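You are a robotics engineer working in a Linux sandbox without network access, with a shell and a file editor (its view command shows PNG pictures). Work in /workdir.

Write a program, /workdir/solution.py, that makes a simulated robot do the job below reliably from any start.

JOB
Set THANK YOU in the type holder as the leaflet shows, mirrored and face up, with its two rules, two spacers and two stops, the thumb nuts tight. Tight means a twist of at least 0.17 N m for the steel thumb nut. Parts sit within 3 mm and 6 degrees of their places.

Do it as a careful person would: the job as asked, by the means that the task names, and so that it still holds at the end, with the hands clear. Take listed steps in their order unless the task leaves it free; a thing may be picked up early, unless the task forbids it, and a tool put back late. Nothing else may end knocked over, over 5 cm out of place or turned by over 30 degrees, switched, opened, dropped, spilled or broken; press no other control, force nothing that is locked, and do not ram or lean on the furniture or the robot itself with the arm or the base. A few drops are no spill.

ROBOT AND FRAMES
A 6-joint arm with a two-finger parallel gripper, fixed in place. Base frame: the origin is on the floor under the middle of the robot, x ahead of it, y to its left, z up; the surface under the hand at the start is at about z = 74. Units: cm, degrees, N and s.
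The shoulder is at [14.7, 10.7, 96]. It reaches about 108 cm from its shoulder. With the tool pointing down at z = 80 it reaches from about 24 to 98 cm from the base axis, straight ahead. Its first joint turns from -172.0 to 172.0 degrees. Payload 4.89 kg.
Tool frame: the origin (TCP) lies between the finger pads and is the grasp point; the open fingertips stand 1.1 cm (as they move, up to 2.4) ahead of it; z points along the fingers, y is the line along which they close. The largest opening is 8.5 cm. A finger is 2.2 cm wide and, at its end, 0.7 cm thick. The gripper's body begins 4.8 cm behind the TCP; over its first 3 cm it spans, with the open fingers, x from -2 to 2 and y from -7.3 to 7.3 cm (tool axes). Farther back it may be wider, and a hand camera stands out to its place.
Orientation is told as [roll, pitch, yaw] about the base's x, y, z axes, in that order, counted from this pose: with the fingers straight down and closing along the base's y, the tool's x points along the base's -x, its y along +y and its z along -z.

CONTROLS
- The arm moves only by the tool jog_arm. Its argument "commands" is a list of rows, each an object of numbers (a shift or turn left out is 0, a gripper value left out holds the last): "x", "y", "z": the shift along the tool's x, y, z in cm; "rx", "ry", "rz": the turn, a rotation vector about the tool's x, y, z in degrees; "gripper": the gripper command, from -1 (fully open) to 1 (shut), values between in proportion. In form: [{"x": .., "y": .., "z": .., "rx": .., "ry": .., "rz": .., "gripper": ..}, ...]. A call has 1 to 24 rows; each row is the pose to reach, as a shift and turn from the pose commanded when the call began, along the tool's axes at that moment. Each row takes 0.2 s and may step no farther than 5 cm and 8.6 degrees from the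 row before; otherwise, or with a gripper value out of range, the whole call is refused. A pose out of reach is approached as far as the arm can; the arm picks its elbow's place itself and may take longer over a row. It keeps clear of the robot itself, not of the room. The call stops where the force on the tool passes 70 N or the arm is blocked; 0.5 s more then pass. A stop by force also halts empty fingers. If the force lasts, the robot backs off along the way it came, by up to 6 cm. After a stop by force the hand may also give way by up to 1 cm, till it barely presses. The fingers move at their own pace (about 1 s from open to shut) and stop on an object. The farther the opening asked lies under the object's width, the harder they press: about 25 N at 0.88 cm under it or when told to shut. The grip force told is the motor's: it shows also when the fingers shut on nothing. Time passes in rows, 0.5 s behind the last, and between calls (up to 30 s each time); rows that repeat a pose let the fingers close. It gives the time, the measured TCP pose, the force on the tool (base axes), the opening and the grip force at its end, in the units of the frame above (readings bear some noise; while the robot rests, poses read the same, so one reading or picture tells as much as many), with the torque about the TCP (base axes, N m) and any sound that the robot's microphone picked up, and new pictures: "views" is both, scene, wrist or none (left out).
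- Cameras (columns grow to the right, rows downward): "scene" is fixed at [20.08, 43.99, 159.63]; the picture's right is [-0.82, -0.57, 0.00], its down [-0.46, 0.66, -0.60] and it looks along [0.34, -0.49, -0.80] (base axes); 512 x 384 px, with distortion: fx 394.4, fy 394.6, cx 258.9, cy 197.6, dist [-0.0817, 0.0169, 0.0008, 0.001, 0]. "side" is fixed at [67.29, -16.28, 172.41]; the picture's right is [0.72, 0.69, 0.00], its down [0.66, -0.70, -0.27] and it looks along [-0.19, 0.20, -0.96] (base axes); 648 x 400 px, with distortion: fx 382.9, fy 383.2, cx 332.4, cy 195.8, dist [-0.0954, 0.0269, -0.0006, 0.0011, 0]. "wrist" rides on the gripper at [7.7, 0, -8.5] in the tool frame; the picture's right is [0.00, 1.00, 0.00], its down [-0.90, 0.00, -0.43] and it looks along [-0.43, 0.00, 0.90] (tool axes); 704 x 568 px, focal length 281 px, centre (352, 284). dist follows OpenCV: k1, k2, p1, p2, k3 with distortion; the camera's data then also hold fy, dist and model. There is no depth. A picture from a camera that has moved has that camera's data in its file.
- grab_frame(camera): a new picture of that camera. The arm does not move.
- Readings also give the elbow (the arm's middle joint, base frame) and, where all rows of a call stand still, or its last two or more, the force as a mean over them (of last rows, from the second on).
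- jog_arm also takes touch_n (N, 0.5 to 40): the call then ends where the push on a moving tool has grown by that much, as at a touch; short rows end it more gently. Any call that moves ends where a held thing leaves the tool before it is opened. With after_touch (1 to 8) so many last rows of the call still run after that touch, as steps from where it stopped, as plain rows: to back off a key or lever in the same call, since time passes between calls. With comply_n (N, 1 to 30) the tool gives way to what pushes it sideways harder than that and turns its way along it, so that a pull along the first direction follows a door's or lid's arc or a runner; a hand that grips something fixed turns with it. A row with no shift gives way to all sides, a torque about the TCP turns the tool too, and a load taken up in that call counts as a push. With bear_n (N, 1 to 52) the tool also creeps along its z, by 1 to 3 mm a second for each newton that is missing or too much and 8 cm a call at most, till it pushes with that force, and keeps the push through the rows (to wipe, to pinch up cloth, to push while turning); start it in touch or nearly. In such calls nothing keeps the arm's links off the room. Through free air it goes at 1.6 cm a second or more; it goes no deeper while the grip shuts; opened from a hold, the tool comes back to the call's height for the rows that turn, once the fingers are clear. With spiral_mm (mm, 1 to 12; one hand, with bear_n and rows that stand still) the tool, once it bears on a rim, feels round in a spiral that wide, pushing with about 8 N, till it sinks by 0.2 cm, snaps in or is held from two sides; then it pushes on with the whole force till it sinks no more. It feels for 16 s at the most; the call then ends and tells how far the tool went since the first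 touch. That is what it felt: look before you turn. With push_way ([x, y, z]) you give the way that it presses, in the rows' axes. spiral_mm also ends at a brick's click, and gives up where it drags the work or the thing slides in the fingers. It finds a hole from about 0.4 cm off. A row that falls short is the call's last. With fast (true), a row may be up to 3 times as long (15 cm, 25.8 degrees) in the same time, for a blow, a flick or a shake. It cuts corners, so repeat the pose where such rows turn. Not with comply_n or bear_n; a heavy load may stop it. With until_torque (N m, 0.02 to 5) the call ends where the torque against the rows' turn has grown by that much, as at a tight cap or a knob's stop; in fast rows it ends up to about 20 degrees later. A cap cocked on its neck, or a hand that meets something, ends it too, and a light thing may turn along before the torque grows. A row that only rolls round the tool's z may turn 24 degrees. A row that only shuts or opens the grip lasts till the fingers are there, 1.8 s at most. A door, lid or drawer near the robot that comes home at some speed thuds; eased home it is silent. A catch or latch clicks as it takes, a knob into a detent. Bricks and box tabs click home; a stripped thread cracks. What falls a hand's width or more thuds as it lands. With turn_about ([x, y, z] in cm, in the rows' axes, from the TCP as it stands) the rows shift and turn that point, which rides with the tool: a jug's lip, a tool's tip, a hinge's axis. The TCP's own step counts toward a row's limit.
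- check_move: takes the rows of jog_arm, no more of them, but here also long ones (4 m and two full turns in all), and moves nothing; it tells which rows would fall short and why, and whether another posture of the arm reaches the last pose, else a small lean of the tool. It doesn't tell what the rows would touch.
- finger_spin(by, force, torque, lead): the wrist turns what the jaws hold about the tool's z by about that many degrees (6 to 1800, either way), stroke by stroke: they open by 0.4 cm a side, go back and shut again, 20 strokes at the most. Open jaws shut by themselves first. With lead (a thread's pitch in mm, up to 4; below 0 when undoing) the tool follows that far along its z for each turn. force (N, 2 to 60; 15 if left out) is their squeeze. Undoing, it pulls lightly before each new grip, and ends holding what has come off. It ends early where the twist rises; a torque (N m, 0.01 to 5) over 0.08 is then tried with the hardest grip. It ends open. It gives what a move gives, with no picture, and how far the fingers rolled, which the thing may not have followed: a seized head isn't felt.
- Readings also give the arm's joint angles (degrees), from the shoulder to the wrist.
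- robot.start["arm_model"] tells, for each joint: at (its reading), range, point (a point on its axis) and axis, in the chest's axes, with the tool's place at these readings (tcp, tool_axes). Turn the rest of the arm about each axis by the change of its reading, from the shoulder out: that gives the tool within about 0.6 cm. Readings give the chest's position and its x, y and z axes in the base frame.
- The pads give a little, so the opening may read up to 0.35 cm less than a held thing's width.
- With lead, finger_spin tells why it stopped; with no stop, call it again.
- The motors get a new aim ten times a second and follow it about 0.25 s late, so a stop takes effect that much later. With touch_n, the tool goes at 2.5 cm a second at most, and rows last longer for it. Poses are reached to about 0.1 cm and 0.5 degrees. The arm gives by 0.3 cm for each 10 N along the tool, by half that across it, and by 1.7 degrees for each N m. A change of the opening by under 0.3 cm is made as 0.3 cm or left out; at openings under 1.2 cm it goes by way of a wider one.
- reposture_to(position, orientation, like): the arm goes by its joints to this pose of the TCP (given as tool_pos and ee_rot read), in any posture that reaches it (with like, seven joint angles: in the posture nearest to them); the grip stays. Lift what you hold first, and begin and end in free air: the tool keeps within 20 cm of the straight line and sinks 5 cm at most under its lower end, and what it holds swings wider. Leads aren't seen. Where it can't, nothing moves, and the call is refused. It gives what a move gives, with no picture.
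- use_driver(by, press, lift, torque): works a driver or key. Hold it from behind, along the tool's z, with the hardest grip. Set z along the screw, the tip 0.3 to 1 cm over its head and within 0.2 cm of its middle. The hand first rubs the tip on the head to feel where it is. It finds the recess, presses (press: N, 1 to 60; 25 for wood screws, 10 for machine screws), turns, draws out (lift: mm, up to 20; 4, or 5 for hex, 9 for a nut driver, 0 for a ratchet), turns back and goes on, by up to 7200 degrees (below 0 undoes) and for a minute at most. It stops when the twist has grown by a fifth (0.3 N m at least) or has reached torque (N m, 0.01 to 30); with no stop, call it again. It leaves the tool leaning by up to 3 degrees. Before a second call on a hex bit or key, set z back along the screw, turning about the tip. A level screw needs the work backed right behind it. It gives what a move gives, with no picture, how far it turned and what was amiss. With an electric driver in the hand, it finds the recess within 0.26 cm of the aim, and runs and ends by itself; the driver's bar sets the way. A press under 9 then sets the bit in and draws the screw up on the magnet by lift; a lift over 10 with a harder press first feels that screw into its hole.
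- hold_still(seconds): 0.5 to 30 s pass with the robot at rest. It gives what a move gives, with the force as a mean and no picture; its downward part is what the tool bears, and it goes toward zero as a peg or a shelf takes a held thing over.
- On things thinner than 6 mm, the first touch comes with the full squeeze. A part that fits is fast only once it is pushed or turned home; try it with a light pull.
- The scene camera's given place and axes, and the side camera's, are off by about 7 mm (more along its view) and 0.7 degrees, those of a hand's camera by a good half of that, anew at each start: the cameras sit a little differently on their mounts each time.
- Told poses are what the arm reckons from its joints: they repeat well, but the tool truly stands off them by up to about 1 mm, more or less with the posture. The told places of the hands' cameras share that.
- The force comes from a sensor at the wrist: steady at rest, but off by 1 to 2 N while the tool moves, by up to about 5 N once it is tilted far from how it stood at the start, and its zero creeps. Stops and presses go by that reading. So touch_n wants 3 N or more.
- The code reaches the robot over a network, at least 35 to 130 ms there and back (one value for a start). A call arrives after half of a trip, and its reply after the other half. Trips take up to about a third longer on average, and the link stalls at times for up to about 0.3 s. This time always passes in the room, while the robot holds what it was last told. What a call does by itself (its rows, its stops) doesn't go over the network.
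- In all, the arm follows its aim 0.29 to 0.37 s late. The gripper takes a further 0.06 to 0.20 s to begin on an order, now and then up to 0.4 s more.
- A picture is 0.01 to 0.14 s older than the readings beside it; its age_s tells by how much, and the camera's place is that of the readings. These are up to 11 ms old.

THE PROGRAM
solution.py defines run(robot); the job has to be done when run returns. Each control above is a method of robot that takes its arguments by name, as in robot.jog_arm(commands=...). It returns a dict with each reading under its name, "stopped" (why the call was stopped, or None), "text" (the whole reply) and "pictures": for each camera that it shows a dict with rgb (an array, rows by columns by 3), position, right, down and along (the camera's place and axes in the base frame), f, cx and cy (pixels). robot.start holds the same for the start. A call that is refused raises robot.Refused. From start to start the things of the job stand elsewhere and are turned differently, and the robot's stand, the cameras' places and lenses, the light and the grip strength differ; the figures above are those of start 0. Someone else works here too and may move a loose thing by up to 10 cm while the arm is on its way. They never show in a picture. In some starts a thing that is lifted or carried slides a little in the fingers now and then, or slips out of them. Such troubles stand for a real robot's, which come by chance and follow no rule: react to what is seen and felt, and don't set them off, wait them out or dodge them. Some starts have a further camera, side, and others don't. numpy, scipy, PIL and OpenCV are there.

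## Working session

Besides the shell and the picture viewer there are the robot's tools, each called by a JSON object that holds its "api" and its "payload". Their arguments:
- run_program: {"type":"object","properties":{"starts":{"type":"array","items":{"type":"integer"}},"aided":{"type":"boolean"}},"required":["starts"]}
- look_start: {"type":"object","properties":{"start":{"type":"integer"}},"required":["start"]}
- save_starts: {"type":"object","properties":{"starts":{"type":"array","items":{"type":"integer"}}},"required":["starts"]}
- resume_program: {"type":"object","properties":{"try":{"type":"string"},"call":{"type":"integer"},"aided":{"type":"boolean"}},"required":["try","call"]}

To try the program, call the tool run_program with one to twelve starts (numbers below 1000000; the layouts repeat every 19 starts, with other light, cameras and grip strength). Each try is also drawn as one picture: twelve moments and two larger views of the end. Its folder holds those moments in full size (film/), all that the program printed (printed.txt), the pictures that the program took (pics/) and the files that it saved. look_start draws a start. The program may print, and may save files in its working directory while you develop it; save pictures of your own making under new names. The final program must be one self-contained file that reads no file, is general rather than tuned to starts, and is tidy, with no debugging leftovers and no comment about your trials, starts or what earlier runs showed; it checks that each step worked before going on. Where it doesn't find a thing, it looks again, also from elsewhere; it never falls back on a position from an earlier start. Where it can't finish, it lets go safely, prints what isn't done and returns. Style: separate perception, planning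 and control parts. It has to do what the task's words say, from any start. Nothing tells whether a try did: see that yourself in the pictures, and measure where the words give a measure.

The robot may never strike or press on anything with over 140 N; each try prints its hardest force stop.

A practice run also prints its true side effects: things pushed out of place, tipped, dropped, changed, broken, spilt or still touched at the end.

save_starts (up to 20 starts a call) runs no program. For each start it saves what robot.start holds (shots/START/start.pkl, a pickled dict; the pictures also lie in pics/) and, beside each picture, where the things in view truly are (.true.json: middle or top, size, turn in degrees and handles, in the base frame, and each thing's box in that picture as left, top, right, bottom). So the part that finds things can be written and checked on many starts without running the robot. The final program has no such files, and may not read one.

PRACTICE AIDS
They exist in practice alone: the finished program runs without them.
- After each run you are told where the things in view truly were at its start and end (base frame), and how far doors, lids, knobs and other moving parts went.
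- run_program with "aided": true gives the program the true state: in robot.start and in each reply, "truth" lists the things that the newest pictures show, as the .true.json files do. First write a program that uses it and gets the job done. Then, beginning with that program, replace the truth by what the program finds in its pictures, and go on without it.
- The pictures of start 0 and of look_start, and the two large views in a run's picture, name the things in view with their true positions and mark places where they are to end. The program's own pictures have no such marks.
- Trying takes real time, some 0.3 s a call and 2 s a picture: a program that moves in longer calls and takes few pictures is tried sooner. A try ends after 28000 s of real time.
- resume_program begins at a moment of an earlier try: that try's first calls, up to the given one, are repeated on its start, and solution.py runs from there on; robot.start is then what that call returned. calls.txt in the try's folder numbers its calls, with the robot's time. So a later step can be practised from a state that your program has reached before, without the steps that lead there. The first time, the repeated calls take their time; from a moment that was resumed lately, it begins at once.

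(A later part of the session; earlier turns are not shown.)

```bash
cd /workdir && cat src/e_kinematics.py src/f_planning.py src/g_arm.py
```

```text
# ======================================================================================
# Planning: what the arm reaches
# ======================================================================================

HAND_TO_TOOL = np.diag([-1.0, 1.0, -1.0, 1.0])


class Kinematics:
    """The arm's chain of joints, as the robot describes it at the start."""

    def __init__(self, start):
        model = start["arm_model"]
        chest = np.eye(4)
        chest[:3, :3], chest[:3, 3] = np.transpose(start["chest axes"]), start["chest position"]
        self.moving = [i for i, axis in enumerate(model["axis"]) if any(axis)]
        self.home = np.array(model["at"], float)[self.moving]
        self.limits = np.array(model["range"], float)[self.moving]
        self.points = apply(chest, model["point"])[self.moving]
        self.axes = (np.array(model["axis"]) @ chest[:3, :3].T)[self.moving]
        self.axes /= np.linalg.norm(self.axes, axis=1, keepdims=True)
        self.hand = frame(*start["tool_pos"], *start["ee_rot"])
        self.column = self.points[0, :2]
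        self.margins = np.array([5.0, 5.0, 12.0, 5.0, 5.0, 6.0])

    def bearing(self, point):
        """The direction of a point as seen from the first joint."""
        return math.degrees(math.atan2(point[1] - self.column[1], point[0] - self.column[0]))

    def radius(self, point):
        return math.dist(point[:2], self.column)

    def _forward(self, joints):
        turns = Rotation.from_rotvec(self.axes * np.radians(joints - self.home)[:, None]).as_matrix()
        T, points, axes = np.eye(4), [], []
        for turn, point, axis in zip(turns, self.points, self.axes):
            points.append(apply(T, point))
            axes.append(T[:3, :3] @ axis)
            step = np.eye(4)
            step[:3, :3], step[:3, 3] = turn, point - turn @ point
            T = T @ step
        T = T @ self.hand
        return T, np.array(points), np.array(axes)

    def wrist(self, joints):
        """The places of the two joints that bend the wrist."""
        return self._forward(joints)[1][-3:-1]

    def joints(self, hand):
        """The joint angles that put the hand at a frame with room to spare, or None."""
        swing = wrap(self.bearing(hand[:3, 3]) - self.bearing(self.hand[:3, 3]))
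        joints = self.home + (swing, 0, 0, 0, 0, swing - yaw_of(hand) + yaw_of(self.hand))
        for _ in range(25):
            T, points, axes = self._forward(joints)
            slopes = np.c_[np.cross(axes, T[:3, 3] - points), 30 * axes].T
            turn = Rotation.from_matrix(hand[:3, :3] @ T[:3, :3].T).as_rotvec()
            error = np.r_[hand[:3, 3] - T[:3, 3], 30 * turn]
            if np.abs(error).max() < 0.05:
                joints[-1] = wrap(joints[-1])
                inside = np.minimum(joints - self.limits[:, 0], self.limits[:, 1] - joints)
                return joints if (inside >= self.margins).all() else None
            step = np.degrees(np.linalg.solve(slopes.T @ slopes + 0.5 * np.eye(6), slopes.T @ error))
            joints = joints + step * min(1.0, 20 / np.abs(step).max())
        return None

    def _polar(self, hand, joints):
        """Radius, bearing, height and angles; the yaw counts on as the wrist is wound."""
        place, change = coordinates(hand), joints - self.home
        rough = yaw_of(self.hand) + change[0] - change[-1]
        return np.r_[self.radius(place), self.bearing(place), place[2:5], rough + wrap(place[5] - rough)]

    def path(self, hand, joints, waypoints, shift):
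        """Frames from the hand through waypoints, swinging round the column, `shift` apart."""
        path, last = [], self._polar(hand, joints)
        for T in waypoints:
            reached = self.joints(T)
            joints = joints if reached is None else reached
            change = self._polar(T, joints) - last
            swing = math.radians(change[1]) * max(last[0], last[0] + change[0])
            turn = math.hypot(np.abs(change[3:5]).sum(), change[5])
            count = math.ceil(max(0.1, math.hypot(change[0], change[2], swing) / shift, turn / 8.0))
            for _ in range(count):
                last = last + change / count
                path.append(frame(*self.column + last[0] * frame(yaw=last[1])[:2, 0], *last[2:]))
        return path


# ======================================================================================
# Planning: the steps, grasps and ways
# ======================================================================================

@dataclass(eq=False)
class Step:
    """A part of a kind is to stand at `place`, in the holder's frame."""
    kind: Kind
    place: np.ndarray

    def __str__(self):
        return f"{self.kind.name} on the {'first' if self.place[1, 3] > 0 else 'second'} line's side"

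    def holds(self, part, holder):
        """Whether a part sits in this step's place; a nut need only be on its stud."""
        error = inverse(holder @ self.place) @ part.frame
        if self.kind is NUT:
            return distance(error, np.eye(4)) < 0.4 and tilt_of(error) < 15
        turn = wrap(yaw_of(error), self.kind.period)
        return np.linalg.norm(error[:3, 3]) < 0.22 and max(tilt_of(error), abs(turn)) < 4


def leaflet_steps():
    steps = []
    for side, text in ((1, "THANK"), (-1, " YOU ")):
        x = -BEVEL
        for sign in text:
            kind = LETTERS.get(sign, SPACER)
            steps.append(Step(kind, frame(x - kind.length / 2, side * LINE_Y, FLOOR_Z)))
            x -= kind.length
    for kind, x, y, z in ((STOP, STUD_X - STOP_HOLE, LINE_Y, FLOOR_Z),
                          (NUT, STUD_X, LINE_Y, FLOOR_Z + STOP_FLAT), (RULE, SLOT_X / 2, RULE_Y, FLOOR_Z)):
        steps += [Step(kind, frame(x, side * y, z)) for side in (1, -1)]
    return steps


HEADROOM = 2.2  # between the table and the body of the hand


def carry_height(kind):
    """How high over the table a part is carried: above all else, even if it hangs askew."""
    return 4.0 + 0.1 * kind.length


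def flips_needed(kind, T):
    """How many quarter turns in the hand stand up a part that lies as in the frame T."""
    axis = np.abs(T[2, :3]).argmax()
    if kind is SPACER:
        return int(axis == 1)
    if axis == 2:
        return 0 if T[2, 2] > 0 else 2
    return 2 if kind is RULE and axis == 1 else 1


def lowest_corner(boxes, frames):
    """The level of the lowest corner of some boxes, for one frame or an array of them."""
    points = np.concatenate([corners(box) for box in boxes])
    return (frames[..., 2, :3] @ points.T).min(-1) + frames[..., 2, 3]


@dataclass
class Grip:
    """A way to hold a part: the hand in the part's frame and the width between the pads."""
    hand: np.ndarray
    span: float
    cost: float
    rest: np.ndarray    # how the part comes to lie on the table when it is put down
    final: bool         # whether the part can be set in the holder with this grip


def setting_grips(kind):
    """The grips to set a part with, which spare the rails and its neighbours; best first."""
    over_rails = RAIL_Z - FLOOR_Z + 0.1
    inside = min(0.0, kind.length / 2 - FINGER_HALF - 0.15)
    if kind is STOP:
        ways = [(1.7, 0.6, 0)]
    elif kind is NUT:
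        ways = [(0.0, 0.3, 0)]
    elif kind is RULE:
        ways = [(x, over_rails, 0) for x in (0.0, -1.0, 1.0)]
    else:
        ways = [(inside, over_rails, turn) for turn in (0, 180)]
    return [Grip(frame(x, 0, tip + finger_reach(kind.width), yaw=turn), kind.width, min(rank, 1), np.eye(4), True)
            for rank, (x, tip, turn) in enumerate(ways)]


def bearing_points(kind, axis):
    """Points midway between jaws that close along an axis, where both of them would bear."""
    if kind is NUT and axis < 2:
        return np.linspace((0, 0, COLLAR), (0, 0, kind.height), 12)
    half = kind.half * (0.7 if kind is NUT else 1.0) - 0.02
    lines = [np.linspace(-h, h, round(2 * h / 0.15) + 1) if i != axis else [0.0] for i, h in enumerate(half)]
    points = apply(kind.middle, np.stack(np.meshgrid(*lines), -1).reshape(-1, 3))
    ends = [points + side * np.eye(3)[axis] * (kind.half[axis] - 0.25) for side in (1, -1)]
    solid = [np.min([box_distance(end, box) for box in kind.shape.boxes], axis=0) < 0.02 for end in ends]
    return points[solid[0] & solid[1]]


@functools.cache
def moving_grips(kind):
    """Grips just to move a part, each with the most upright way of putting it down; best first."""
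    faces = {tuple(turn[2, :3]): turn for turn in QUARTER_TURNS}.values()
    rests = [frame(z=np.abs(turn[2, :3]) @ kind.half) @ turn @ inverse(kind.middle) for turn in faces]
    flips = np.array([[flips_needed(kind, rest)] for rest in rests])
    shifts = np.array([frame(x, 0, z) for x in np.arange(-0.7, 0.8, 0.35) for z in np.arange(-0.9, 0.7, 0.15)])
    grips = []
    for turn, pitch, along in itertools.product(QUARTER_TURNS, range(-40, 50, 10),
                                                (0, 1.7, -1.7) if kind.length > 5 else (0,)):
        axis = np.abs(turn[:3, 1]).argmax()
        span = 2 * kind.half[axis]
        if span > FULL_OPENING - 1.7 or (along and axis == 0):
            continue
        tips = frame(along) @ kind.middle @ turn @ frame(pitch=pitch) @ shifts
        points = (bearing_points(kind, axis) - tips[:, None, :3, 3]) @ tips[0, :3, :3]
        bite = np.minimum(points[..., 2], 0.25 + FINGER_HALF - np.abs(points[..., 0])).max(1)
        hands = tips @ frame(z=finger_reach(span))
        resting = np.array(rests)[:, None] @ hands
        drop = np.maximum(0.15 - lowest_corner(finger_boxes(span), resting), 0)
        free = (drop < 0.25) & (lowest_corner(HAND_BODY, resting) > HEADROOM)
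        costs = np.where(free, 20 * flips + 10 * drop + 4 * (1 - resting[..., 2, 2]), np.inf)
        palm = ((corners(kind.box) - hands[:, None, :3, 3]) @ tips[0, :3, 2]).max(1)
        for i in np.flatnonzero((bite > 0.45) & (palm < 3.8) & free.any(0)):
            cost = costs[:, i].min() + 8 * max(0.0, 1.1 - bite[i]) + abs(shifts[i, 0, 3]) + abs(along) / 2
            grips.append(Grip(hands[i], span, cost, rests[costs[:, i].argmin()], False))
    return sorted(grips, key=lambda grip: grip.cost)


@dataclass
class Grasp:
    grip: Grip
    hand: np.ndarray
    opening: float

    def backed_off(self, length):
        """The hand on its way in, which is as steep as the pads allow."""
        way = np.cross(self.hand[:3, 1], np.cross((0, 0, 1), self.hand[:3, 1]))
        return frame(*length * way / np.linalg.norm(way)) @ self.hand

    @property
    def hover(self):
        return self.backed_off(8.0)


class Planner:
    """Finds poses and ways for the hand that the arm reaches and that touch nothing."""

    def __init__(self, kinematics, scene):
        self.kinematics, self.scene, self.table = kinematics, scene, scene.table
        self.leaflets = np.concatenate([np.zeros((0, 3))] + [
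            apply(T, lid_points(boxes[0], 1.0) + (0, 0, 0.6)) for boxes, T in self.table.leaflets])

    def _obstacles(self, near, without=None):
        """Points on top of everything around a place."""
        scene, table = self.scene, self.table
        points = np.concatenate(
            [apply(table.holder, HOLDER.surface), self.leaflets,
             np.c_[scene.clutter, np.full(len(scene.clutter), table.z + 2.6)]]
            + [apply(p.frame, p.kind.shape.surface) for p in scene.loose + scene.set if p is not without])
        away = np.linalg.norm(points[:, :2] - near[:2, 3], axis=1)
        return points[away < 10 + 2 * (points[:, 2] - table.z)]

    @staticmethod
    def _clearance(hand, boxes, points):
        local = apply(inverse(hand), points)
        return min(box_distance(local, box).min(initial=9.0) for box in boxes)

    def _fit_in(self, hand, span, points):
        """A cost for the fingers being close to things at a pose, and their best opening."""
        shut = self._clearance(hand, hand_boxes(span), points)
        options = [(math.inf, span)]
        for extra, cost in ((1.7, 0.0), (0.8, 0.7)) if shut > 0.03 else ():
            room = min(shut, self._clearance(hand, finger_boxes(span + extra), points),
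                       lowest_corner(finger_boxes(span + extra), hand) - self.table.z + 0.25)
            options.append((cost + 8 * max(0.0, 0.4 - room) if room > 0.03 else math.inf, span + extra))
        return min(options)

    @staticmethod
    def _to_set(part):
        """The grips to set a part with as it stands, each with the hand's frame."""
        turns = np.arange(0, 360, max(part.kind.period, 15)) if tilt_of(part.frame) < 8 else ()
        for grip, turn in itertools.product(setting_grips(part.kind), turns):
            yield grip, part.frame @ frame(yaw=turn) @ grip.hand

    def _to_move(self, part):
        """The grips to move a part with that keep the hand off the table, likewise."""
        kind, level, grips = part.kind, self.table.z, moving_grips(part.kind)
        turns = range(0, 90, 15) if kind is NUT and abs(part.frame[2, 2]) > 0.98 else (0,)
        hands = np.array([part.frame @ frame(yaw=turn) for turn in turns]) @ np.array([[g.hand] for g in grips])
        for i, j in np.argwhere(lowest_corner(HAND_BODY, hands) > level + HEADROOM):
            if lowest_corner(finger_boxes(grips[i].span), hands[i, j]) > level + 0.14:
                yield grips[i], hands[i, j]

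    def grasp(self, part, hand_now):
        """The best grasp of a part, or None."""
        points = self._obstacles(part.frame, without=part)
        return (self._best(self._to_set(part), points, hand_now)
                or self._best(self._to_move(part), points, hand_now))

    def _best(self, candidates, points, hand_now):
        best, lowest, out_of_reach = None, math.inf, set()
        for grip, hand in candidates:
            if grip.cost >= lowest:
                break
            cost = grip.cost + 4 * (1 - hand[2, 2]) + abs(wrap(yaw_of(hand) - yaw_of(hand_now))) / 360
            attitude = tuple(np.round(hand[:3, :3], 2).flat)
            if cost >= lowest or attitude in out_of_reach:
                continue
            closeness, opening = self._fit_in(hand, grip.span, points)
            grasp = Grasp(grip, hand, opening)
            if cost + closeness < lowest:
                if self.reaches(grasp.hand, grasp.hover):
                    best, lowest = grasp, cost + closeness
                else:
                    out_of_reach.add(attitude)
        return best

    def reaches(self, *hands):
        """Whether the arm reaches some frames with its wrist well off the table and the leaflets."""
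        for hand in hands:
            joints = self.kinematics.joints(hand)
            if joints is None:
                return False
            wrist = self.kinematics.wrist(joints)
            apart = np.linalg.norm(self.leaflets[:, None] - wrist, axis=2).min(initial=99)
            if wrist[:, 2].min() < self.table.z + 12 or apart < 8:
                return False
        return True

    def free_places(self, held, rest, hand_now):
        """Frames on bare table where a held part can be put down and taken up again, best first."""
        kind, yaw = held.kind, yaw_of(hand_now) - yaw_of(rest @ inverse(held.frame))
        places = [self.table.middle @ frame(x, y) for x in range(-36, 37, 4) for y in range(-32, 5, 4)]
        for place in sorted(places, key=lambda T: distance(T, hand_now) + distance(T, self.table.middle)):
            points = self._obstacles(place)
            room = np.linalg.norm(points[:, :2] - place[:2, 3], axis=1).min(initial=99)
            if room < max(kind.length / 2 + 2, 4.5):
                continue
            for turn in (0, 45, -45, 90, -90, 135, -135, 180):
                T = frame(*place[:3, 3], yaw=yaw + turn) @ rest
                hand = T @ inverse(held.frame)
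                if (self._clearance(hand, hand_boxes(5.0), points) > 1.0 and self.reaches(hand, raised(hand, 12))
                        and self._leads_on(Part(kind, T), hand)):
                    yield T
                    break

    def _leads_on(self, part, hand):
        """Whether a part can be taken from where it lies to be set, or to be turned further up."""
        grasp = self.grasp(part.plain(self.table.holder), hand)
        return grasp is not None and (
            grasp.grip.final or flips_needed(part.kind, grasp.grip.rest) < flips_needed(part.kind, part.frame))

    def route(self, hand, joints, goal, shift):
        """A path to a goal above the parts. The hand travels upright, and past the leaflets."""
        def upright(T):
            return [frame(*T[:3, 3] + (0, 0, 5), yaw=yaw_of(T))] if tilt_of(T) > 25 else []

        def before_leaflets(T):
            back = max(0.0, apply(inverse(self.table.middle), T[:3, 3])[1])
            return frame(*-back * self.table.middle[:3, 1]) @ T

        first, last = ((upright(T) or [T])[0] for T in (hand, goal))
        best, widest = None, -math.inf
        for via in ([], [first], [last], [first, last]):
            waypoints = upright(hand) + [before_leaflets(T) for T in via] + upright(goal) + [goal]
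            path = self.kinematics.path(hand, joints, waypoints, shift)
            room = min(self._clearance(T, hand_boxes(5.0), self.leaflets) for T in path)
            if room > widest + 0.2:
                best, widest = path, room
            if room > 1.0:
                break
        if widest < -0.3:
            raise Trouble("a leaflet is in the way")
        return best

    def view(self, point, height, yaw, pitch=0.0):
        """The hand's frame with the camera over a point, or as near to that as is free."""
        return viewpoint(self.kinematics, (*point[:2], self.table.z + height), yaw, pitch,
                         lambda T: self._clearance(T, hand_boxes(FULL_OPENING), self.leaflets) > 1.5)


def viewpoint(kinematics, eye, yaw, pitch, free=lambda T: True):
    """The hand's frame that puts the camera at a point, drawn toward mid-reach if need be."""
    outward = frame(yaw=kinematics.bearing(eye))[:3, 0] * np.sign(kinematics.radius(eye) - 50)
    for back, turn in itertools.product(range(0, 40, 2), (0, 25, -25)):
        T = frame(*eye - back * outward, pitch=pitch, yaw=yaw + turn) @ frame(*-CAMERA_IN_HAND)
        if kinematics.joints(T) is not None and free(T):
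            return T
    raise Trouble("a viewpoint is out of reach")


# ======================================================================================
# Control: the arm
# ======================================================================================

class Arm:
    """Moves of the hand frame, always reckoned from the measured pose."""

    FREE_SHIFT, CARRY_SHIFT = 4.6, 2.0

    def __init__(self, robot):
        self.robot = robot
        self.kinematics = Kinematics(robot.start)
        self.mount = np.eye(4)
        self.span = None
        self._read(robot.start)

    def _read(self, reply):
        self.hand = frame(*reply["tool_pos"], *reply["ee_rot"])
        self.joints = np.array(reply["joint angles"], float)[self.kinematics.moving]
        self.opening = float(np.clip(reply["opening"], 0, FULL_OPENING))
        self.stopped = reply["stopped"] or ""

    def _call(self, control, **arguments):
        try:
            self._read(control(**arguments))
        except self.robot.Refused as refusal:
            raise Trouble(f"the robot refused a move: {refusal}") from refusal

    def _rows(self, frames, opening):
        rows = []
        for T in frames:
            step = HAND_TO_TOOL @ inverse(self.hand) @ T @ HAND_TO_TOOL
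            turn = Rotation.from_matrix(step[:3, :3]).as_rotvec(degrees=True)
            row = dict(zip(("x", "y", "z", "rx", "ry", "rz"), map(float, np.r_[step[:3, 3], turn])))
            if opening is not None:
                row["gripper"] = float(np.clip(1 - 2 * opening / FULL_OPENING, -1, 1))
            rows.append(row)
        return rows

    def jog(self, frames, opening=None, **options):
        """Run through frames; tells whether the arm was stopped on the way."""
        for first in range(0, len(frames), 22):
            rows = self._rows(frames[first:first + 22], opening)
            self._call(self.robot.jog_arm, commands=rows, **options)
            if self.span and ("left the tool" in self.stopped or self.opening < self.span - 0.7):
                self.span = None
                raise Slipped("the part slipped out of the fingers")
            if self.stopped:
                return True
        return False

    def follow(self, path, opening=None):
        """Run along a path through free air and come to rest."""
        if self.jog(path + path[-1:], opening):
            raise Trouble("the arm was stopped on its way")

    def move(self, *waypoints, opening=None):
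        shift = self.CARRY_SHIFT if self.span else self.FREE_SHIFT
        self.follow(self.kinematics.path(self.hand, self.joints, waypoints, shift), opening)

    def rise(self, height):
        self.move(raised(self.hand, max(0.0, height)))

    def feel(self, shift, force, step=0.2):
        """Shift the hand in a straight line till it meets a force; tells whether it did."""
        count = math.ceil(np.linalg.norm(shift) / step + 1e-6)
        path = [frame(*np.multiply(shift, (i + 1) / count)) @ self.hand for i in range(count)]
        return self.jog(path, touch_n=force)

    def aim(self, goal, tolerance):
        """Come down on a pose, anew till the scatter of the motors leaves the hand close to it."""
        self.move(raised(goal, 0.5), goal)
        for _ in range(7):
            if distance(self.hand, goal) < tolerance:
                return
            self.follow([raised(goal, height) for height in (0.6, 0.6, 0.4, 0.2, 0)])

    def grip(self, span):
        """Shut the fingers; tells whether they hold something of about that width."""
        self.jog([self.hand], opening=0.0)
        if abs(self.opening - span) < 0.4:
            self.span = span
        return self.span is not None

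    def open(self, opening):
        self.span = None
        self.jog([self.hand], opening)

    def spin(self, angle, torque):
        """Turn a nut between the fingers; returns the twist that stopped it, or 0."""
        self._call(self.robot.finger_spin, by=angle, force=15, torque=torque, lead=THREAD_PITCH)
        told = re.search(r"([0-9.]+) N m", self.stopped)
        return torque if "torque asked for" in self.stopped else float(told.group(1)) if told else 0.0

    def look(self):
        """A wrist picture, with the gripper masked."""
        picture = Picture(self.robot.grab_frame(camera="wrist")["pictures"]["wrist"], self.mount)
        picture.show_hand(self.hand, self.opening, margin=3 if self.mount[:3, 3].any() else 16)
        return picture
```

```bash
cd /workdir && cat dev/debug_main.py; cat dev/force_main.py; ls runs | tail -20; ls dev
```

```text
# ---- dev only ----
import pickle, time, traceback
np.set_printoptions(suppress=True,precision=3,linewidth=200)
_LOG=open("log.txt","w"); _PICS=[]; _J=[None]
def log(*a): _LOG.write(" ".join(map(str,a))+"\n"); _LOG.flush()
_print=print
def print(*a): log('PRINT',*a); _print(*a)
def _rel():
    j=_J[0]
    if j is None or j.table is None: return ''
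    T=j.arm.hand@j.held.frame if j.held else j.arm.hand
    return ('P' if j.held else 'H')+str(coordinates(inverse(j.table.holder)@T))
def _wrap(owner,name,show):
    f=owner[name] if isinstance(owner,dict) else getattr(owner,name)
    def g(*a,**k):
        r=f(*a,**k)
        try:
            s=show(r,*a,**k)
            if s is not None: log(' ',name,s)
        except Exception: log(traceback.format_exc())
        return r
    owner.__setitem__(name,g) if isinstance(owner,dict) else setattr(owner,name,g)
_read=Arm._read
def _r(self,reply): self.reply=reply; _read(self,reply)
Arm._read=_r
def _look(r,arm):
    j=_J[0]; _PICS.append(dict(rgb=r.rgb,told=r.told,hand=r.hand,opening=r.opening,f=r.focal[0],tag=len(j.done),held=(j.held.kind.name,j.held.frame.copy()) if j.held else None)); return '#%d t=%.0f'%(len(_PICS)-1,arm.reply['t'])
_wrap(Arm,'look',_look)
_wrap(Arm,'feel',lambda r,arm,shift,force,step=0:f"{np.round(shift,2)} {force} -> {r} {_rel()} F{arm.reply['wrist_force']}")
_wrap(Arm,'aim',lambda r,arm,goal,tol:f"{coordinates(inverse(goal)@arm.hand)}")
_wrap(Arm,'grip',lambda r,arm,span:f"{r} {span} {arm.opening} {arm.reply['gripper_force']}")
_wrap(Arm,'spin',lambda r,arm,a,t:f"{r} {_rel()} rolled {arm.reply.get('fingers rolled')} {arm.stopped}")
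_wrap(Job,'plan_grasp',lambda rr,j,part:(lambda part,r:f"{part.kind.name} q{part.quality:.2f} r{part.range:.0f} {coordinates(part.frame)} -> hand {np.round(coordinates(r.hand),1)} c{r.grip.cost:.1f} span {r.grip.span:.2f} final {r.grip.final} open {r.opening:.1f}")(*rr))
_wrap(globals(),'measure_held',lambda r,p,kind,held:f"q{r.quality:.2f} {coordinates(inverse(p.hand@held)@r.frame)}")
_wrap(globals(),'measure_holder',lambda r,p,H,parts:f"{coordinates(inverse(H)@r)}")
_wrap(globals(),'calibrate',lambda r,*a:f"{coordinates(r[0])} {coordinates(r[1])} {r[2]:.2f}")
_mp=measure_part; _LAST=[None]
def measure_part(p,kind,T,*a):
    r=_mp(p,kind,T,*a); _LAST[0]=(coordinates(inverse(T)@r.frame),round(r.quality,2)); return r
_wrap(Job,'seen_in_place',lambda r,j,step,p:f"{r} {_LAST[0]}")
_wrap(globals(),'locate',lambda r,kind,P,sc,c:f"{kind.name} at {apply(inverse(sc.table.holder),(*c,74))[:2]} "+(f"q{r.quality:.2f} mid {apply(inverse(sc.table.holder),r.middle)} up {r.frame[2,:3]} world {r.middle}" if r else 'NONE'))
_wrap(Job,'search',lambda r,j,kind:f"{kind.name} q{r.quality:.2f} insp {r.inspected} {apply(inverse(j.table.holder),r.middle)}")
_wrap(Job,'survey',lambda r,j:' '.join(sorted(p.kind.name for p in j.scene.loose)))
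_wrap(Job,'put_down',lambda r,j,*a,**k:f"{_rel()}")
for _n in ('tip_in','slip_on','slide_in'): _wrap(Job,_n,lambda r,j,*a:f"{r} {_rel()}")
_jog=Arm.jog
def _jg(self,*a,**k):
    p0=_rel(); t0=self.reply['t']
    try: return _jog(self,*a,**k)
    except Slipped: log('  SLIP from',p0,'to',_rel(),'t',t0,self.reply['t'],self.stopped,self.opening,self.reply.get('sound')); raise
Arm.jog=_jg
_co=Job.carry_out
def _c(self,step,*a): log('STEP',step); return _co(self,step,*a)
Job.carry_out=_c
_ji=Job.__init__
def _i(self,robot): _J[0]=self; _ji(self,robot)
Job.__init__=_i
_run=run
def run(robot):
    try: _run(robot)
    except Exception: log(traceback.format_exc()); raise
    finally:
        j=_J[0]; log('END done',len(j.done),'cpu',round(time.process_time()))
        for d in _PICS: d['rgb']=cv2.imencode('.png',d['rgb'])[1] if 0 else None
        if j.table: pickle.dump(dict(H=j.table.holder,mount=j.arm.mount,leaflets=j.table.leaflets,pics=_PICS),open('log.pkl','wb'))
# forced drops: open the fingers on purpose at some moments, to practise the recovery
_RNG=[None]; _DROPS={}
_carry=Job.carry
def _forced(self,T):
    if _RNG[0] is None: _RNG[0]=np.random.default_rng(int(abs(self.robot.start['pictures']['scene']['position'][0])*1000))
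    rng=_RNG[0]; n=len(self.done); kind=self.held.kind
    if n not in _DROPS and self.grip.final and distance(T,self.table.middle)<12:
        _DROPS[n]=True
        if rng.random()<FORCE_P.get(kind.name,FORCE_P['letter']):
            arm=self.arm
            goal=raised(T, carry_height(kind) - self.over_table(T)) @ inverse(self.held.frame)
            path=self.planner.route(arm.hand,arm.joints,goal,2.0)
            k=int(len(path)*(rng.uniform(0,0.4) if rng.random()<FORCE_TABLE else rng.uniform(0.8,1.0)))
            arm.follow(path[:k+1])
            arm.move(raised(arm.hand,1.0)); arm.move(arm.hand@frame(roll=rng.uniform(-15,15),pitch=rng.uniform(-25,30)))
            log('FORCED DROP',kind.name,_rel()); arm.open(7.0); raise Slipped('forced drop')
    return _carry(self,T)
Job.carry=_forced
FORCE_P=dict(letter=0.35,spacer=0.5,nut=0.7,stop=0.5,rule=0.6); FORCE_TABLE=0.7
011_start0
012_start1
012_start2
012_start3
012_start4
012_start5
012_start6
013_start6
014_start6
015_start6
016_start6
017_start6
018_start10
018_start14
018_start7
018_start9
019_start1
019_start2
019_start3
019_start6
_tmp.py
base0.py
cal0.pkl
common_main.py
data.py
debug_main.py
drop_main.py
drops.py
fit0.py
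fit_holder.py
force_main.py
lib.py
m1.py
m2.py
mk.sh
parts0.py
parts1.py
prof.py
q_main.py
r
rows.pkl
show.py
showm.py
showp.py
survey_main.py
t1.py
t_cal.py
t_det.py
t_dims.py
t_flip.py
t_held.py
t_held2.py
t_holder.py
t_inplace.py
t_leaf.py
t_loc.py
t_pdims.py
t_plan.py
util.py
v1.py
v2.py
v3.py
v4.py
v5.py
v6.py
```

```bash
cd /workdir && grep -h -E "PRINT" runs/019_start*/log.txt | cut -c1-160 | sort | uniq -c | sort -rn | head -40; grep -h " spin " runs/019_start*/log.txt | cut -c1-260 | sed 's/  */ /g' | head -30
```

```text
      9 PRINT rule on the second line's side: there is no way to grasp the rule
      6 PRINT rule on the first line's side: the fingers touched something beside the rule
      5 PRINT rule on the second line's side: the fingers touched something beside the rule
      4 PRINT stop on the second line's side: forced drop
      4 PRINT nut on the first line's side: forced drop
      4 PRINT U on the second line's side: forced drop
      4 PRINT K on the first line's side: forced drop
      3 PRINT stop on the first line's side: forced drop
      3 PRINT rule on the first line's side: forced drop
      3 PRINT THANK YOU is set.
      2 PRINT rule on the second line's side: forced drop
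      2 PRINT nut on the first line's side: the part slipped out of the fingers
      2 PRINT A on the first line's side: forced drop
      1 PRINT stop on the second line's side: the stop is no longer where it was
      1 PRINT spacer on the second line's side: forced drop
      1 PRINT rule on the second line's side: the rule is not seen in its place
      1 PRINT nut on the second line's side: forced drop
      1 PRINT nut on the first line's side: the fingers missed the nut
      1 PRINT Y on the second line's side: forced drop
      1 PRINT Stopped: the rule on the second line's side could not be set
      1 PRINT Not done: rule on the second line's side
      1 PRINT N on the first line's side: forced drop
      1 PRINT K on the first line's side: the part slipped out of the fingers
      1 PRINT K on the first line's side: the fingers missed the K
      1 PRINT H on the first line's side: the part slipped out of the fingers
      1 PRINT A on the first line's side: the part slipped out of the fingers
 spin 0.0 H[-14.98 2.296 4.711 0. 0.2 0.379] rolled 900.0 
 spin 0.0 H[-14.98 2.316 4.281 -0.4 0.6 0.179] rolled 900.0 
 spin 0.14 H[-14.98 2.296 4.371 -0.5 -0.2 63.579] rolled 348.0 the twist at the wrist rose to the torque asked for
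 spin 0.27 H[-14.98 2.316 4.361 -0.4 0.1 83.579] rolled 37.0 the twist at the wrist rose to the torque asked for
 spin 0.0 H[-14.971 -2.274 4.741 -1. -0.6 -0.121] rolled 900.0 
 spin 0.0 H[-14.951 -2.314 4.241 0. -0.9 0.979] rolled 900.0 
 spin 0.14 H[-14.991 -2.324 4.361 0.1 -0.1 61.279] rolled 348.0 the twist at the wrist rose to the torque asked for
 spin 0.27 H[-15.001 -2.334 4.361 0. -0.1 53.079] rolled 5.0 the twist at the wrist rose to the torque asked for
 spin 0.0 H[-14.979 2.289 4.685 -0.2 -0.2 0.306] rolled 900.0 
 spin 0.0 H[-14.979 2.269 4.165 0.2 -0.7 -0.094] rolled 900.0 
 spin 0.14 H[-14.959 2.249 4.475 0.3 -0.3 56.106] rolled 342.0 the twist at the wrist rose to the torque asked for
 spin 0.27 H[-14.929 2.289 4.465 0.4 -0.8 67.306] rolled 148.0 the twist at the wrist rose to the torque asked for
 spin 0.0 H[-14.956 -2.321 4.575 -0.6 -0.4 -0.094] rolled 900.0 
 spin 0.0 H[-14.876 -2.331 4.295 0.6 -0.2 0.006] rolled 900.0 
 spin 0.14 H[-14.956 -2.331 4.405 0.2 -0.1 56.606] rolled 352.0 the twist at the wrist rose to the torque asked for
 spin 0.27 H[-14.956 -2.321 4.405 0. -0.1 76.006] rolled 37.0 the twist at the wrist rose to the torque asked for
 spin 0.0 H[-14.837 2.363 4.625 -0.7 -0.9 -0.326] rolled 900.0 
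 spin 0.0 H[-14.977 2.333 4.225 -0.1 -0.9 -0.026] rolled 900.0 
 spin 0.14 H[-14.867 2.413 4.415 0. -0. 61.574] rolled 340.0 the twist at the wrist rose to the torque asked for
 spin 0.27 H[-14.967 2.333 4.405 -0.2 -0.4 -8.526] rolled 184.0 the twist at the wrist rose to the torque asked for
 spin 0.0 H[-14.927 -2.277 4.645 0.7 0.1 0.174] rolled 900.0 
 spin 0.0 H[-14.957 -2.277 4.375 0.1 -0.6 -0.026] rolled 900.0 
 spin 0.14 H[-14.947 -2.277 4.355 -0.2 -0.2 55.774] rolled 346.0 the twist at the wrist rose to the torque asked for
 spin 0.0 H[-15.057 -2.276 4.365 -0.6 0.1 115.874] rolled 300.0 
 spin 0.185 H[-14.967 -2.237 4.385 -0.3 -0.2 107.074] rolled 1.0 the twist at the wrist rose to the torque asked for
 spin 0.0 H[-15.001 2.297 4.702 -0.6 1.1 0.119] rolled 900.0 
 spin 0.0 H[-14.951 2.297 4.262 -0.9 0.1 0.719] rolled 900.0 
 spin 0.14 H[-14.941 2.307 4.332 -0.4 -0.4 45.819] rolled 361.0 the twist at the wrist rose to the torque asked for
 spin 0.0 H[-15.001 2.307 4.322 0.5 -0.1 -73.881] rolled 300.0 
 spin 0.185 H[-15.001 2.267 4.352 -0.2 -0.6 5.119] rolled 73.0 the twist at the wrist rose to the torque asked for
```

```bash
cd /workdir && grep -h -E "tip_in|slip_on|slide_in" runs/019_start*/log.txt runs/018_start*/log.txt | cut -c1-120 | sed 's/  */ /g' | grep -v "slide_in True" | head -70
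```

```text
 slip_on True P[-13.12 2.306 1.024 -0.001 0.271 -0.221]
 slip_on True P[-13.039 -2.277 1.005 0.201 -0.256 0.077]
 slip_on True P[-14.958 -2.288 2.13 0.1 0.196 -0.121]
 tip_in True P[-5.139 6.216 0.678 -0.299 0.069 -0.047]
 slip_on True P[-13.161 2.302 1.046 0. 0.049 0.309]
 slip_on True P[-13.092 -2.361 1.093 0.099 0.027 0.312]
 slip_on True P[-14.956 2.263 2.118 0. 0.201 0.006]
 slip_on True P[-14.914 -2.315 2.154 0.102 0.099 0.206]
 tip_in True P[-5.104 6.255 0.736 -0.299 -0.008 -0.039]
 tip_in True P[-5.036 -6.239 0.674 0.101 -0.001 0.022]
 slip_on True P[-13.073 2.333 0.911 0.098 0.236 0.283]
 slip_on True P[-13.068 -2.266 0.943 0.3 -0.105 -0.219]
 slip_on False P[-15.04 2.34 2.32 -0.1 0.101 0.074]
 slip_on True P[-14.946 -2.26 2.187 0.2 0.302 0.174]
 tip_in True P[-5.097 6.291 0.624 0.001 -0.075 0. ]
 tip_in True P[-5.048 -6.197 0.629 0.201 0.193 -0.214]
 tip_in False P[-5.232 -6.259 1.104 -0.499 0.956 -0.223]
 tip_in True P[-5.069 -6.276 0.558 0.001 0.23 -0.208]
 slip_on True P[-13.068 2.313 0.984 0.101 -0.018 0.025]
 slip_on True P[-13.087 -2.298 1.032 -0.098 0.096 -0.086]
 slip_on False P[-14.957 2.306 2.282 0.301 0.302 0.019]
 slip_on True P[-14.925 -2.335 2.141 -0.1 0.001 -0.181]
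 tip_in True P[-5.017 6.248 0.565 0. -0.068 -0.017]
 tip_in False P[-4.572 -6.24 0.94 0.203 0.019 -0.127]
 tip_in False P[-4.107 -6.247 0.947 0.3 -0.081 0.248]
 tip_in True P[-4.891 -6.258 0.883 0.192 0.073 0.099]
```

```bash
cd /workdir && grep -n "STEP rule" -A200 runs/019_start6/log.txt | cut -c1-190 | sed 's/  */ /g' | tail -75
```

```text
490- look #142 t=1490
491- locate rule at [ 7.479 -11.705] q0.87 mid [ 7.52 -11.87 0.685] up [-0.003 1. 0.012] world [ 60.235 -24.071 74.712]
492- search rule q0.87 insp True [ 7.52 -11.87 0.685]
493- plan_grasp rule q0.87 r15 [ 61.403 -24.148 74.698 89.299 0.146 -93.783] -> hand [ 60.3 -23.3 76.9 -0.7 -19.9 -93.5] c24.0 span 2.34 final False open 4.0
494- feel [-0.04 0. -3.47] 6 -> False H[ 6.769 -11.744 2.882 -0.9 -19.7 -3.781] F[1.0, -0.1, 0.1]
495- grip True 2.34 2.32 22.4
496- feel [ 0. 0. -5.8] 4 -> True P[ 7.523 -10.721 4.926 -0.282 89.795 -94. ] F[1.7, -0.9, -0.7]
497- put_down H[ 9.709 -12.088 14.672 -0.6 70. -4.181]
498- look #143 t=1520
499- look #144 t=1522
500- look #145 t=1525
501- look #146 t=1528
502- look #147 t=1531
503- locate rule at [ 7.029 -11.91 ] q0.81 mid [ 7.396 -11.863 4.993] up [-1. 0. -0.] world [ 60.242 -23.947 79.02 ]
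504- search rule q0.81 insp True [ 7.396 -11.863 4.993]
505- plan_grasp rule q0.81 r15 [ 61.411 -23.997 79.021 156.741 89.971 -25.706] -> hand [ 58.7 -23.9 80.8 -0. -40. -2.4] c1.4 span 1.27 final False open 3.0
506- feel [-0. -0. -6.98] 6 -> False H[ 7.337 -13.335 6.742 0. -39.9 87.219] F[-0.5, -0.8, -0.1]
507- grip True 1.27 1.27 22.0
508- feel [ 0. 0. -5.78] 4 -> True P[ 7.502 -11.935 -0.116 0.258 0.199 -92.675] F[2.8, -0.1, 0.6]
509- put_down H[ 7.591 -10.155 11.552 -1. 49.3 86.619]
510- look #148 t=1564
511- search rule q0.92 insp False [ 7.517 -11.927 1.17 ]
512- plan_grasp rule q0.92 r23 [ 60.178 -24.068 74.028 0. -0. 177.238] -> hand [ 60.2 -24.1 77.6 0. -0. -2.8] c0.0 span 1.27 final True open 3.0
513- look #149 t=1565
514- plan_grasp rule q0.94 r23 [ 60.165 -24.082 74.028 0. -0. 177.163] -> hand [ 60.2 -24.1 77.6 0. -0. -2.8] c0.0 span 1.27 final True open 3.0
515- feel [-0. -0. -3.52] 6 -> False H[ 7.499 -11.945 3.542 0. -0. 87.219] F[2.3, -0.6, 0.8]
516- grip True 1.27 1.27 22.0
517- look #150 t=1576
518- measure_held q0.95 [ 0.099 0.005 -0.064 0.001 -0.668 -0.035]
519- measure_holder [ 0.01 0.001 -0.045 0. -0. 0.026]
520- aim [ 0.029 -0.007 -0.014 0.192 -0.268 0.057]
521- feel [ 0. 0. -0.78] 3.5 -> False P[-6.108 6.272 1.5 0.198 4.232 0.081] F[2.0, -0.3, -2.5]
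522- feel [ 0. -2.1 0. ] 3.5 -> True P[-4.993 6.261 1.531 -0.102 4.632 -0.016] F[2.1, 0.5, -2.6]
523- feel [ 0. 0. -0.66] 3.5 -> False P[-5.017 6.248 0.565 0. -0.068 -0.017] F[1.5, -0.4, 0.0]
524- tip_in True P[-5.017 6.248 0.565 0. -0.068 -0.017]
525- look #151 t=1589
526- measure_holder [ 0.019 -0.016 -0.047 0. -0. 0.041]
527- seen_in_place True (array([ 0.046, 0.001, 0. , 0.001, -0.003, -0.019]), 0.75)
528:STEP rule on the second line's side
529- plan_grasp rule q0.88 r37 [ 71.816 -47.421 74.028 0. -0. 159.401] -> hand [ 71.8 -47.4 77.6 0. -0. -20.6] c0.0 span 1.27 final True open 3.0
530- look #152 t=1592
531- plan_grasp rule q0.92 r23 [ 72.136 -47.543 74.028 0. -0. 159.286] -> hand [ 72.1 -47.5 77.6 0. -0. -20.7] c0.0 span 1.27 final True open 3.0
532- feel [-0. -0. -3.52] 6 -> False H[30.936 0.052 3.582 -0.1 -0.2 69.219] F[2.0, 0.0, 0.3]
533- grip True 1.27 1.27 22.0
534- look #153 t=1604
535- measure_held q0.93 [ 0.056 0.035 -0.223 0.001 1.819 -0.052]
536- measure_holder [ 0.028 0.016 0.043 0. -0. 0.021]
537- aim [ 0.001 0.013 -0.026 0.106 0.219 -0.154]
538- feel [ 0. 0. -0.77] 3.5 -> False P[-6.164 -6.214 1.57 0.099 4.719 -0.131] F[2.3, -0.8, -2.0]
539- feel [ 0. -2.1 0. ] 3.5 -> True P[-4.478 -6.246 1.579 0.099 4.619 -0.231] F[2.1, -0.5, -2.4]
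540- feel [ 0. 0. -0.65] 3.5 -> True P[-4.592 -6.233 1.04 0.303 0.019 -0.124] F[1.7, -0.8, -2.2]
541- feel [ 0. 0. -0.5] 5 -> True P[-4.572 -6.24 0.94 0.203 0.019 -0.127] F[1.8, -0.5, -2.2]
542- tip_in False P[-4.572 -6.24 0.94 0.203 0.019 -0.127]
543- look #154 t=1620
544- measure_held q0.96 [-0.015 -0.012 0.049 0.001 -3.3 -0.011]
545- measure_holder [ 0.015 0.007 0.048 0. -0. 0.056]
546- aim [ 0.033 0.012 -0.004 0.164 0.019 0.297]
547- feel [ 0. 0. -0.79] 3.5 -> False P[-6.148 -6.223 1.594 0.194 4.519 0.35 ] F[1.8, -0.5, -2.2]
548- feel [ 0.01 -2.1 0. ] 3.5 -> False P[-4.025 -6.246 1.624 0.194 4.619 0.35 ] F[1.9, -0.1, -2.0]
549- feel [ 0. 0. -0.72] 3.5 -> True P[-4.087 -6.237 1.237 0.3 -0.081 0.248] F[1.8, -0.4, -1.9]
550- feel [ 0. 0. -0.69] 5 -> True P[-4.107 -6.247 0.947 0.3 -0.081 0.248] F[1.6, -0.3, -1.6]
551- tip_in False P[-4.107 -6.247 0.947 0.3 -0.081 0.248]
552- look #155 t=1638
553- measure_held q0.90 [-0.027 0.005 -0.195 0.002 -4.747 -0.035]
554- measure_holder [ 0.022 0.016 0.046 0. -0. 0.008]
555- aim [ 0.046 -0.017 -0.063 0.021 0.172 -0.186]
556- feel [ 0. 0. -0.73] 3.5 -> False P[-6.065 -6.218 1.57 -0.015 4.672 -0.18 ] F[2.3, -0.5, -2.2]
557- feel [ 0. -2.1 0. ] 3.5 -> True P[-4.755 -6.167 1.65 -0.113 4.672 -0.169] F[1.4, 0.2, -2.1]
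558- feel [ 0. 0. -0.67] 3.5 -> True P[-4.891 -6.258 0.883 0.192 0.073 0.099] F[1.9, 0.0, -2.2]
559- tip_in True P[-4.891 -6.258 0.883 0.192 0.073 0.099]
560- look #156 t=1658
561- measure_holder [ 0.022 0.009 0.048 0. -0. 0.08 ]
562- seen_in_place True (array([ 0.144, 0.011, 0. , 0. , -0.001, -0.053]), 0.63)
563-PRINT THANK YOU is set.
564-END done 16 cpu 84
```

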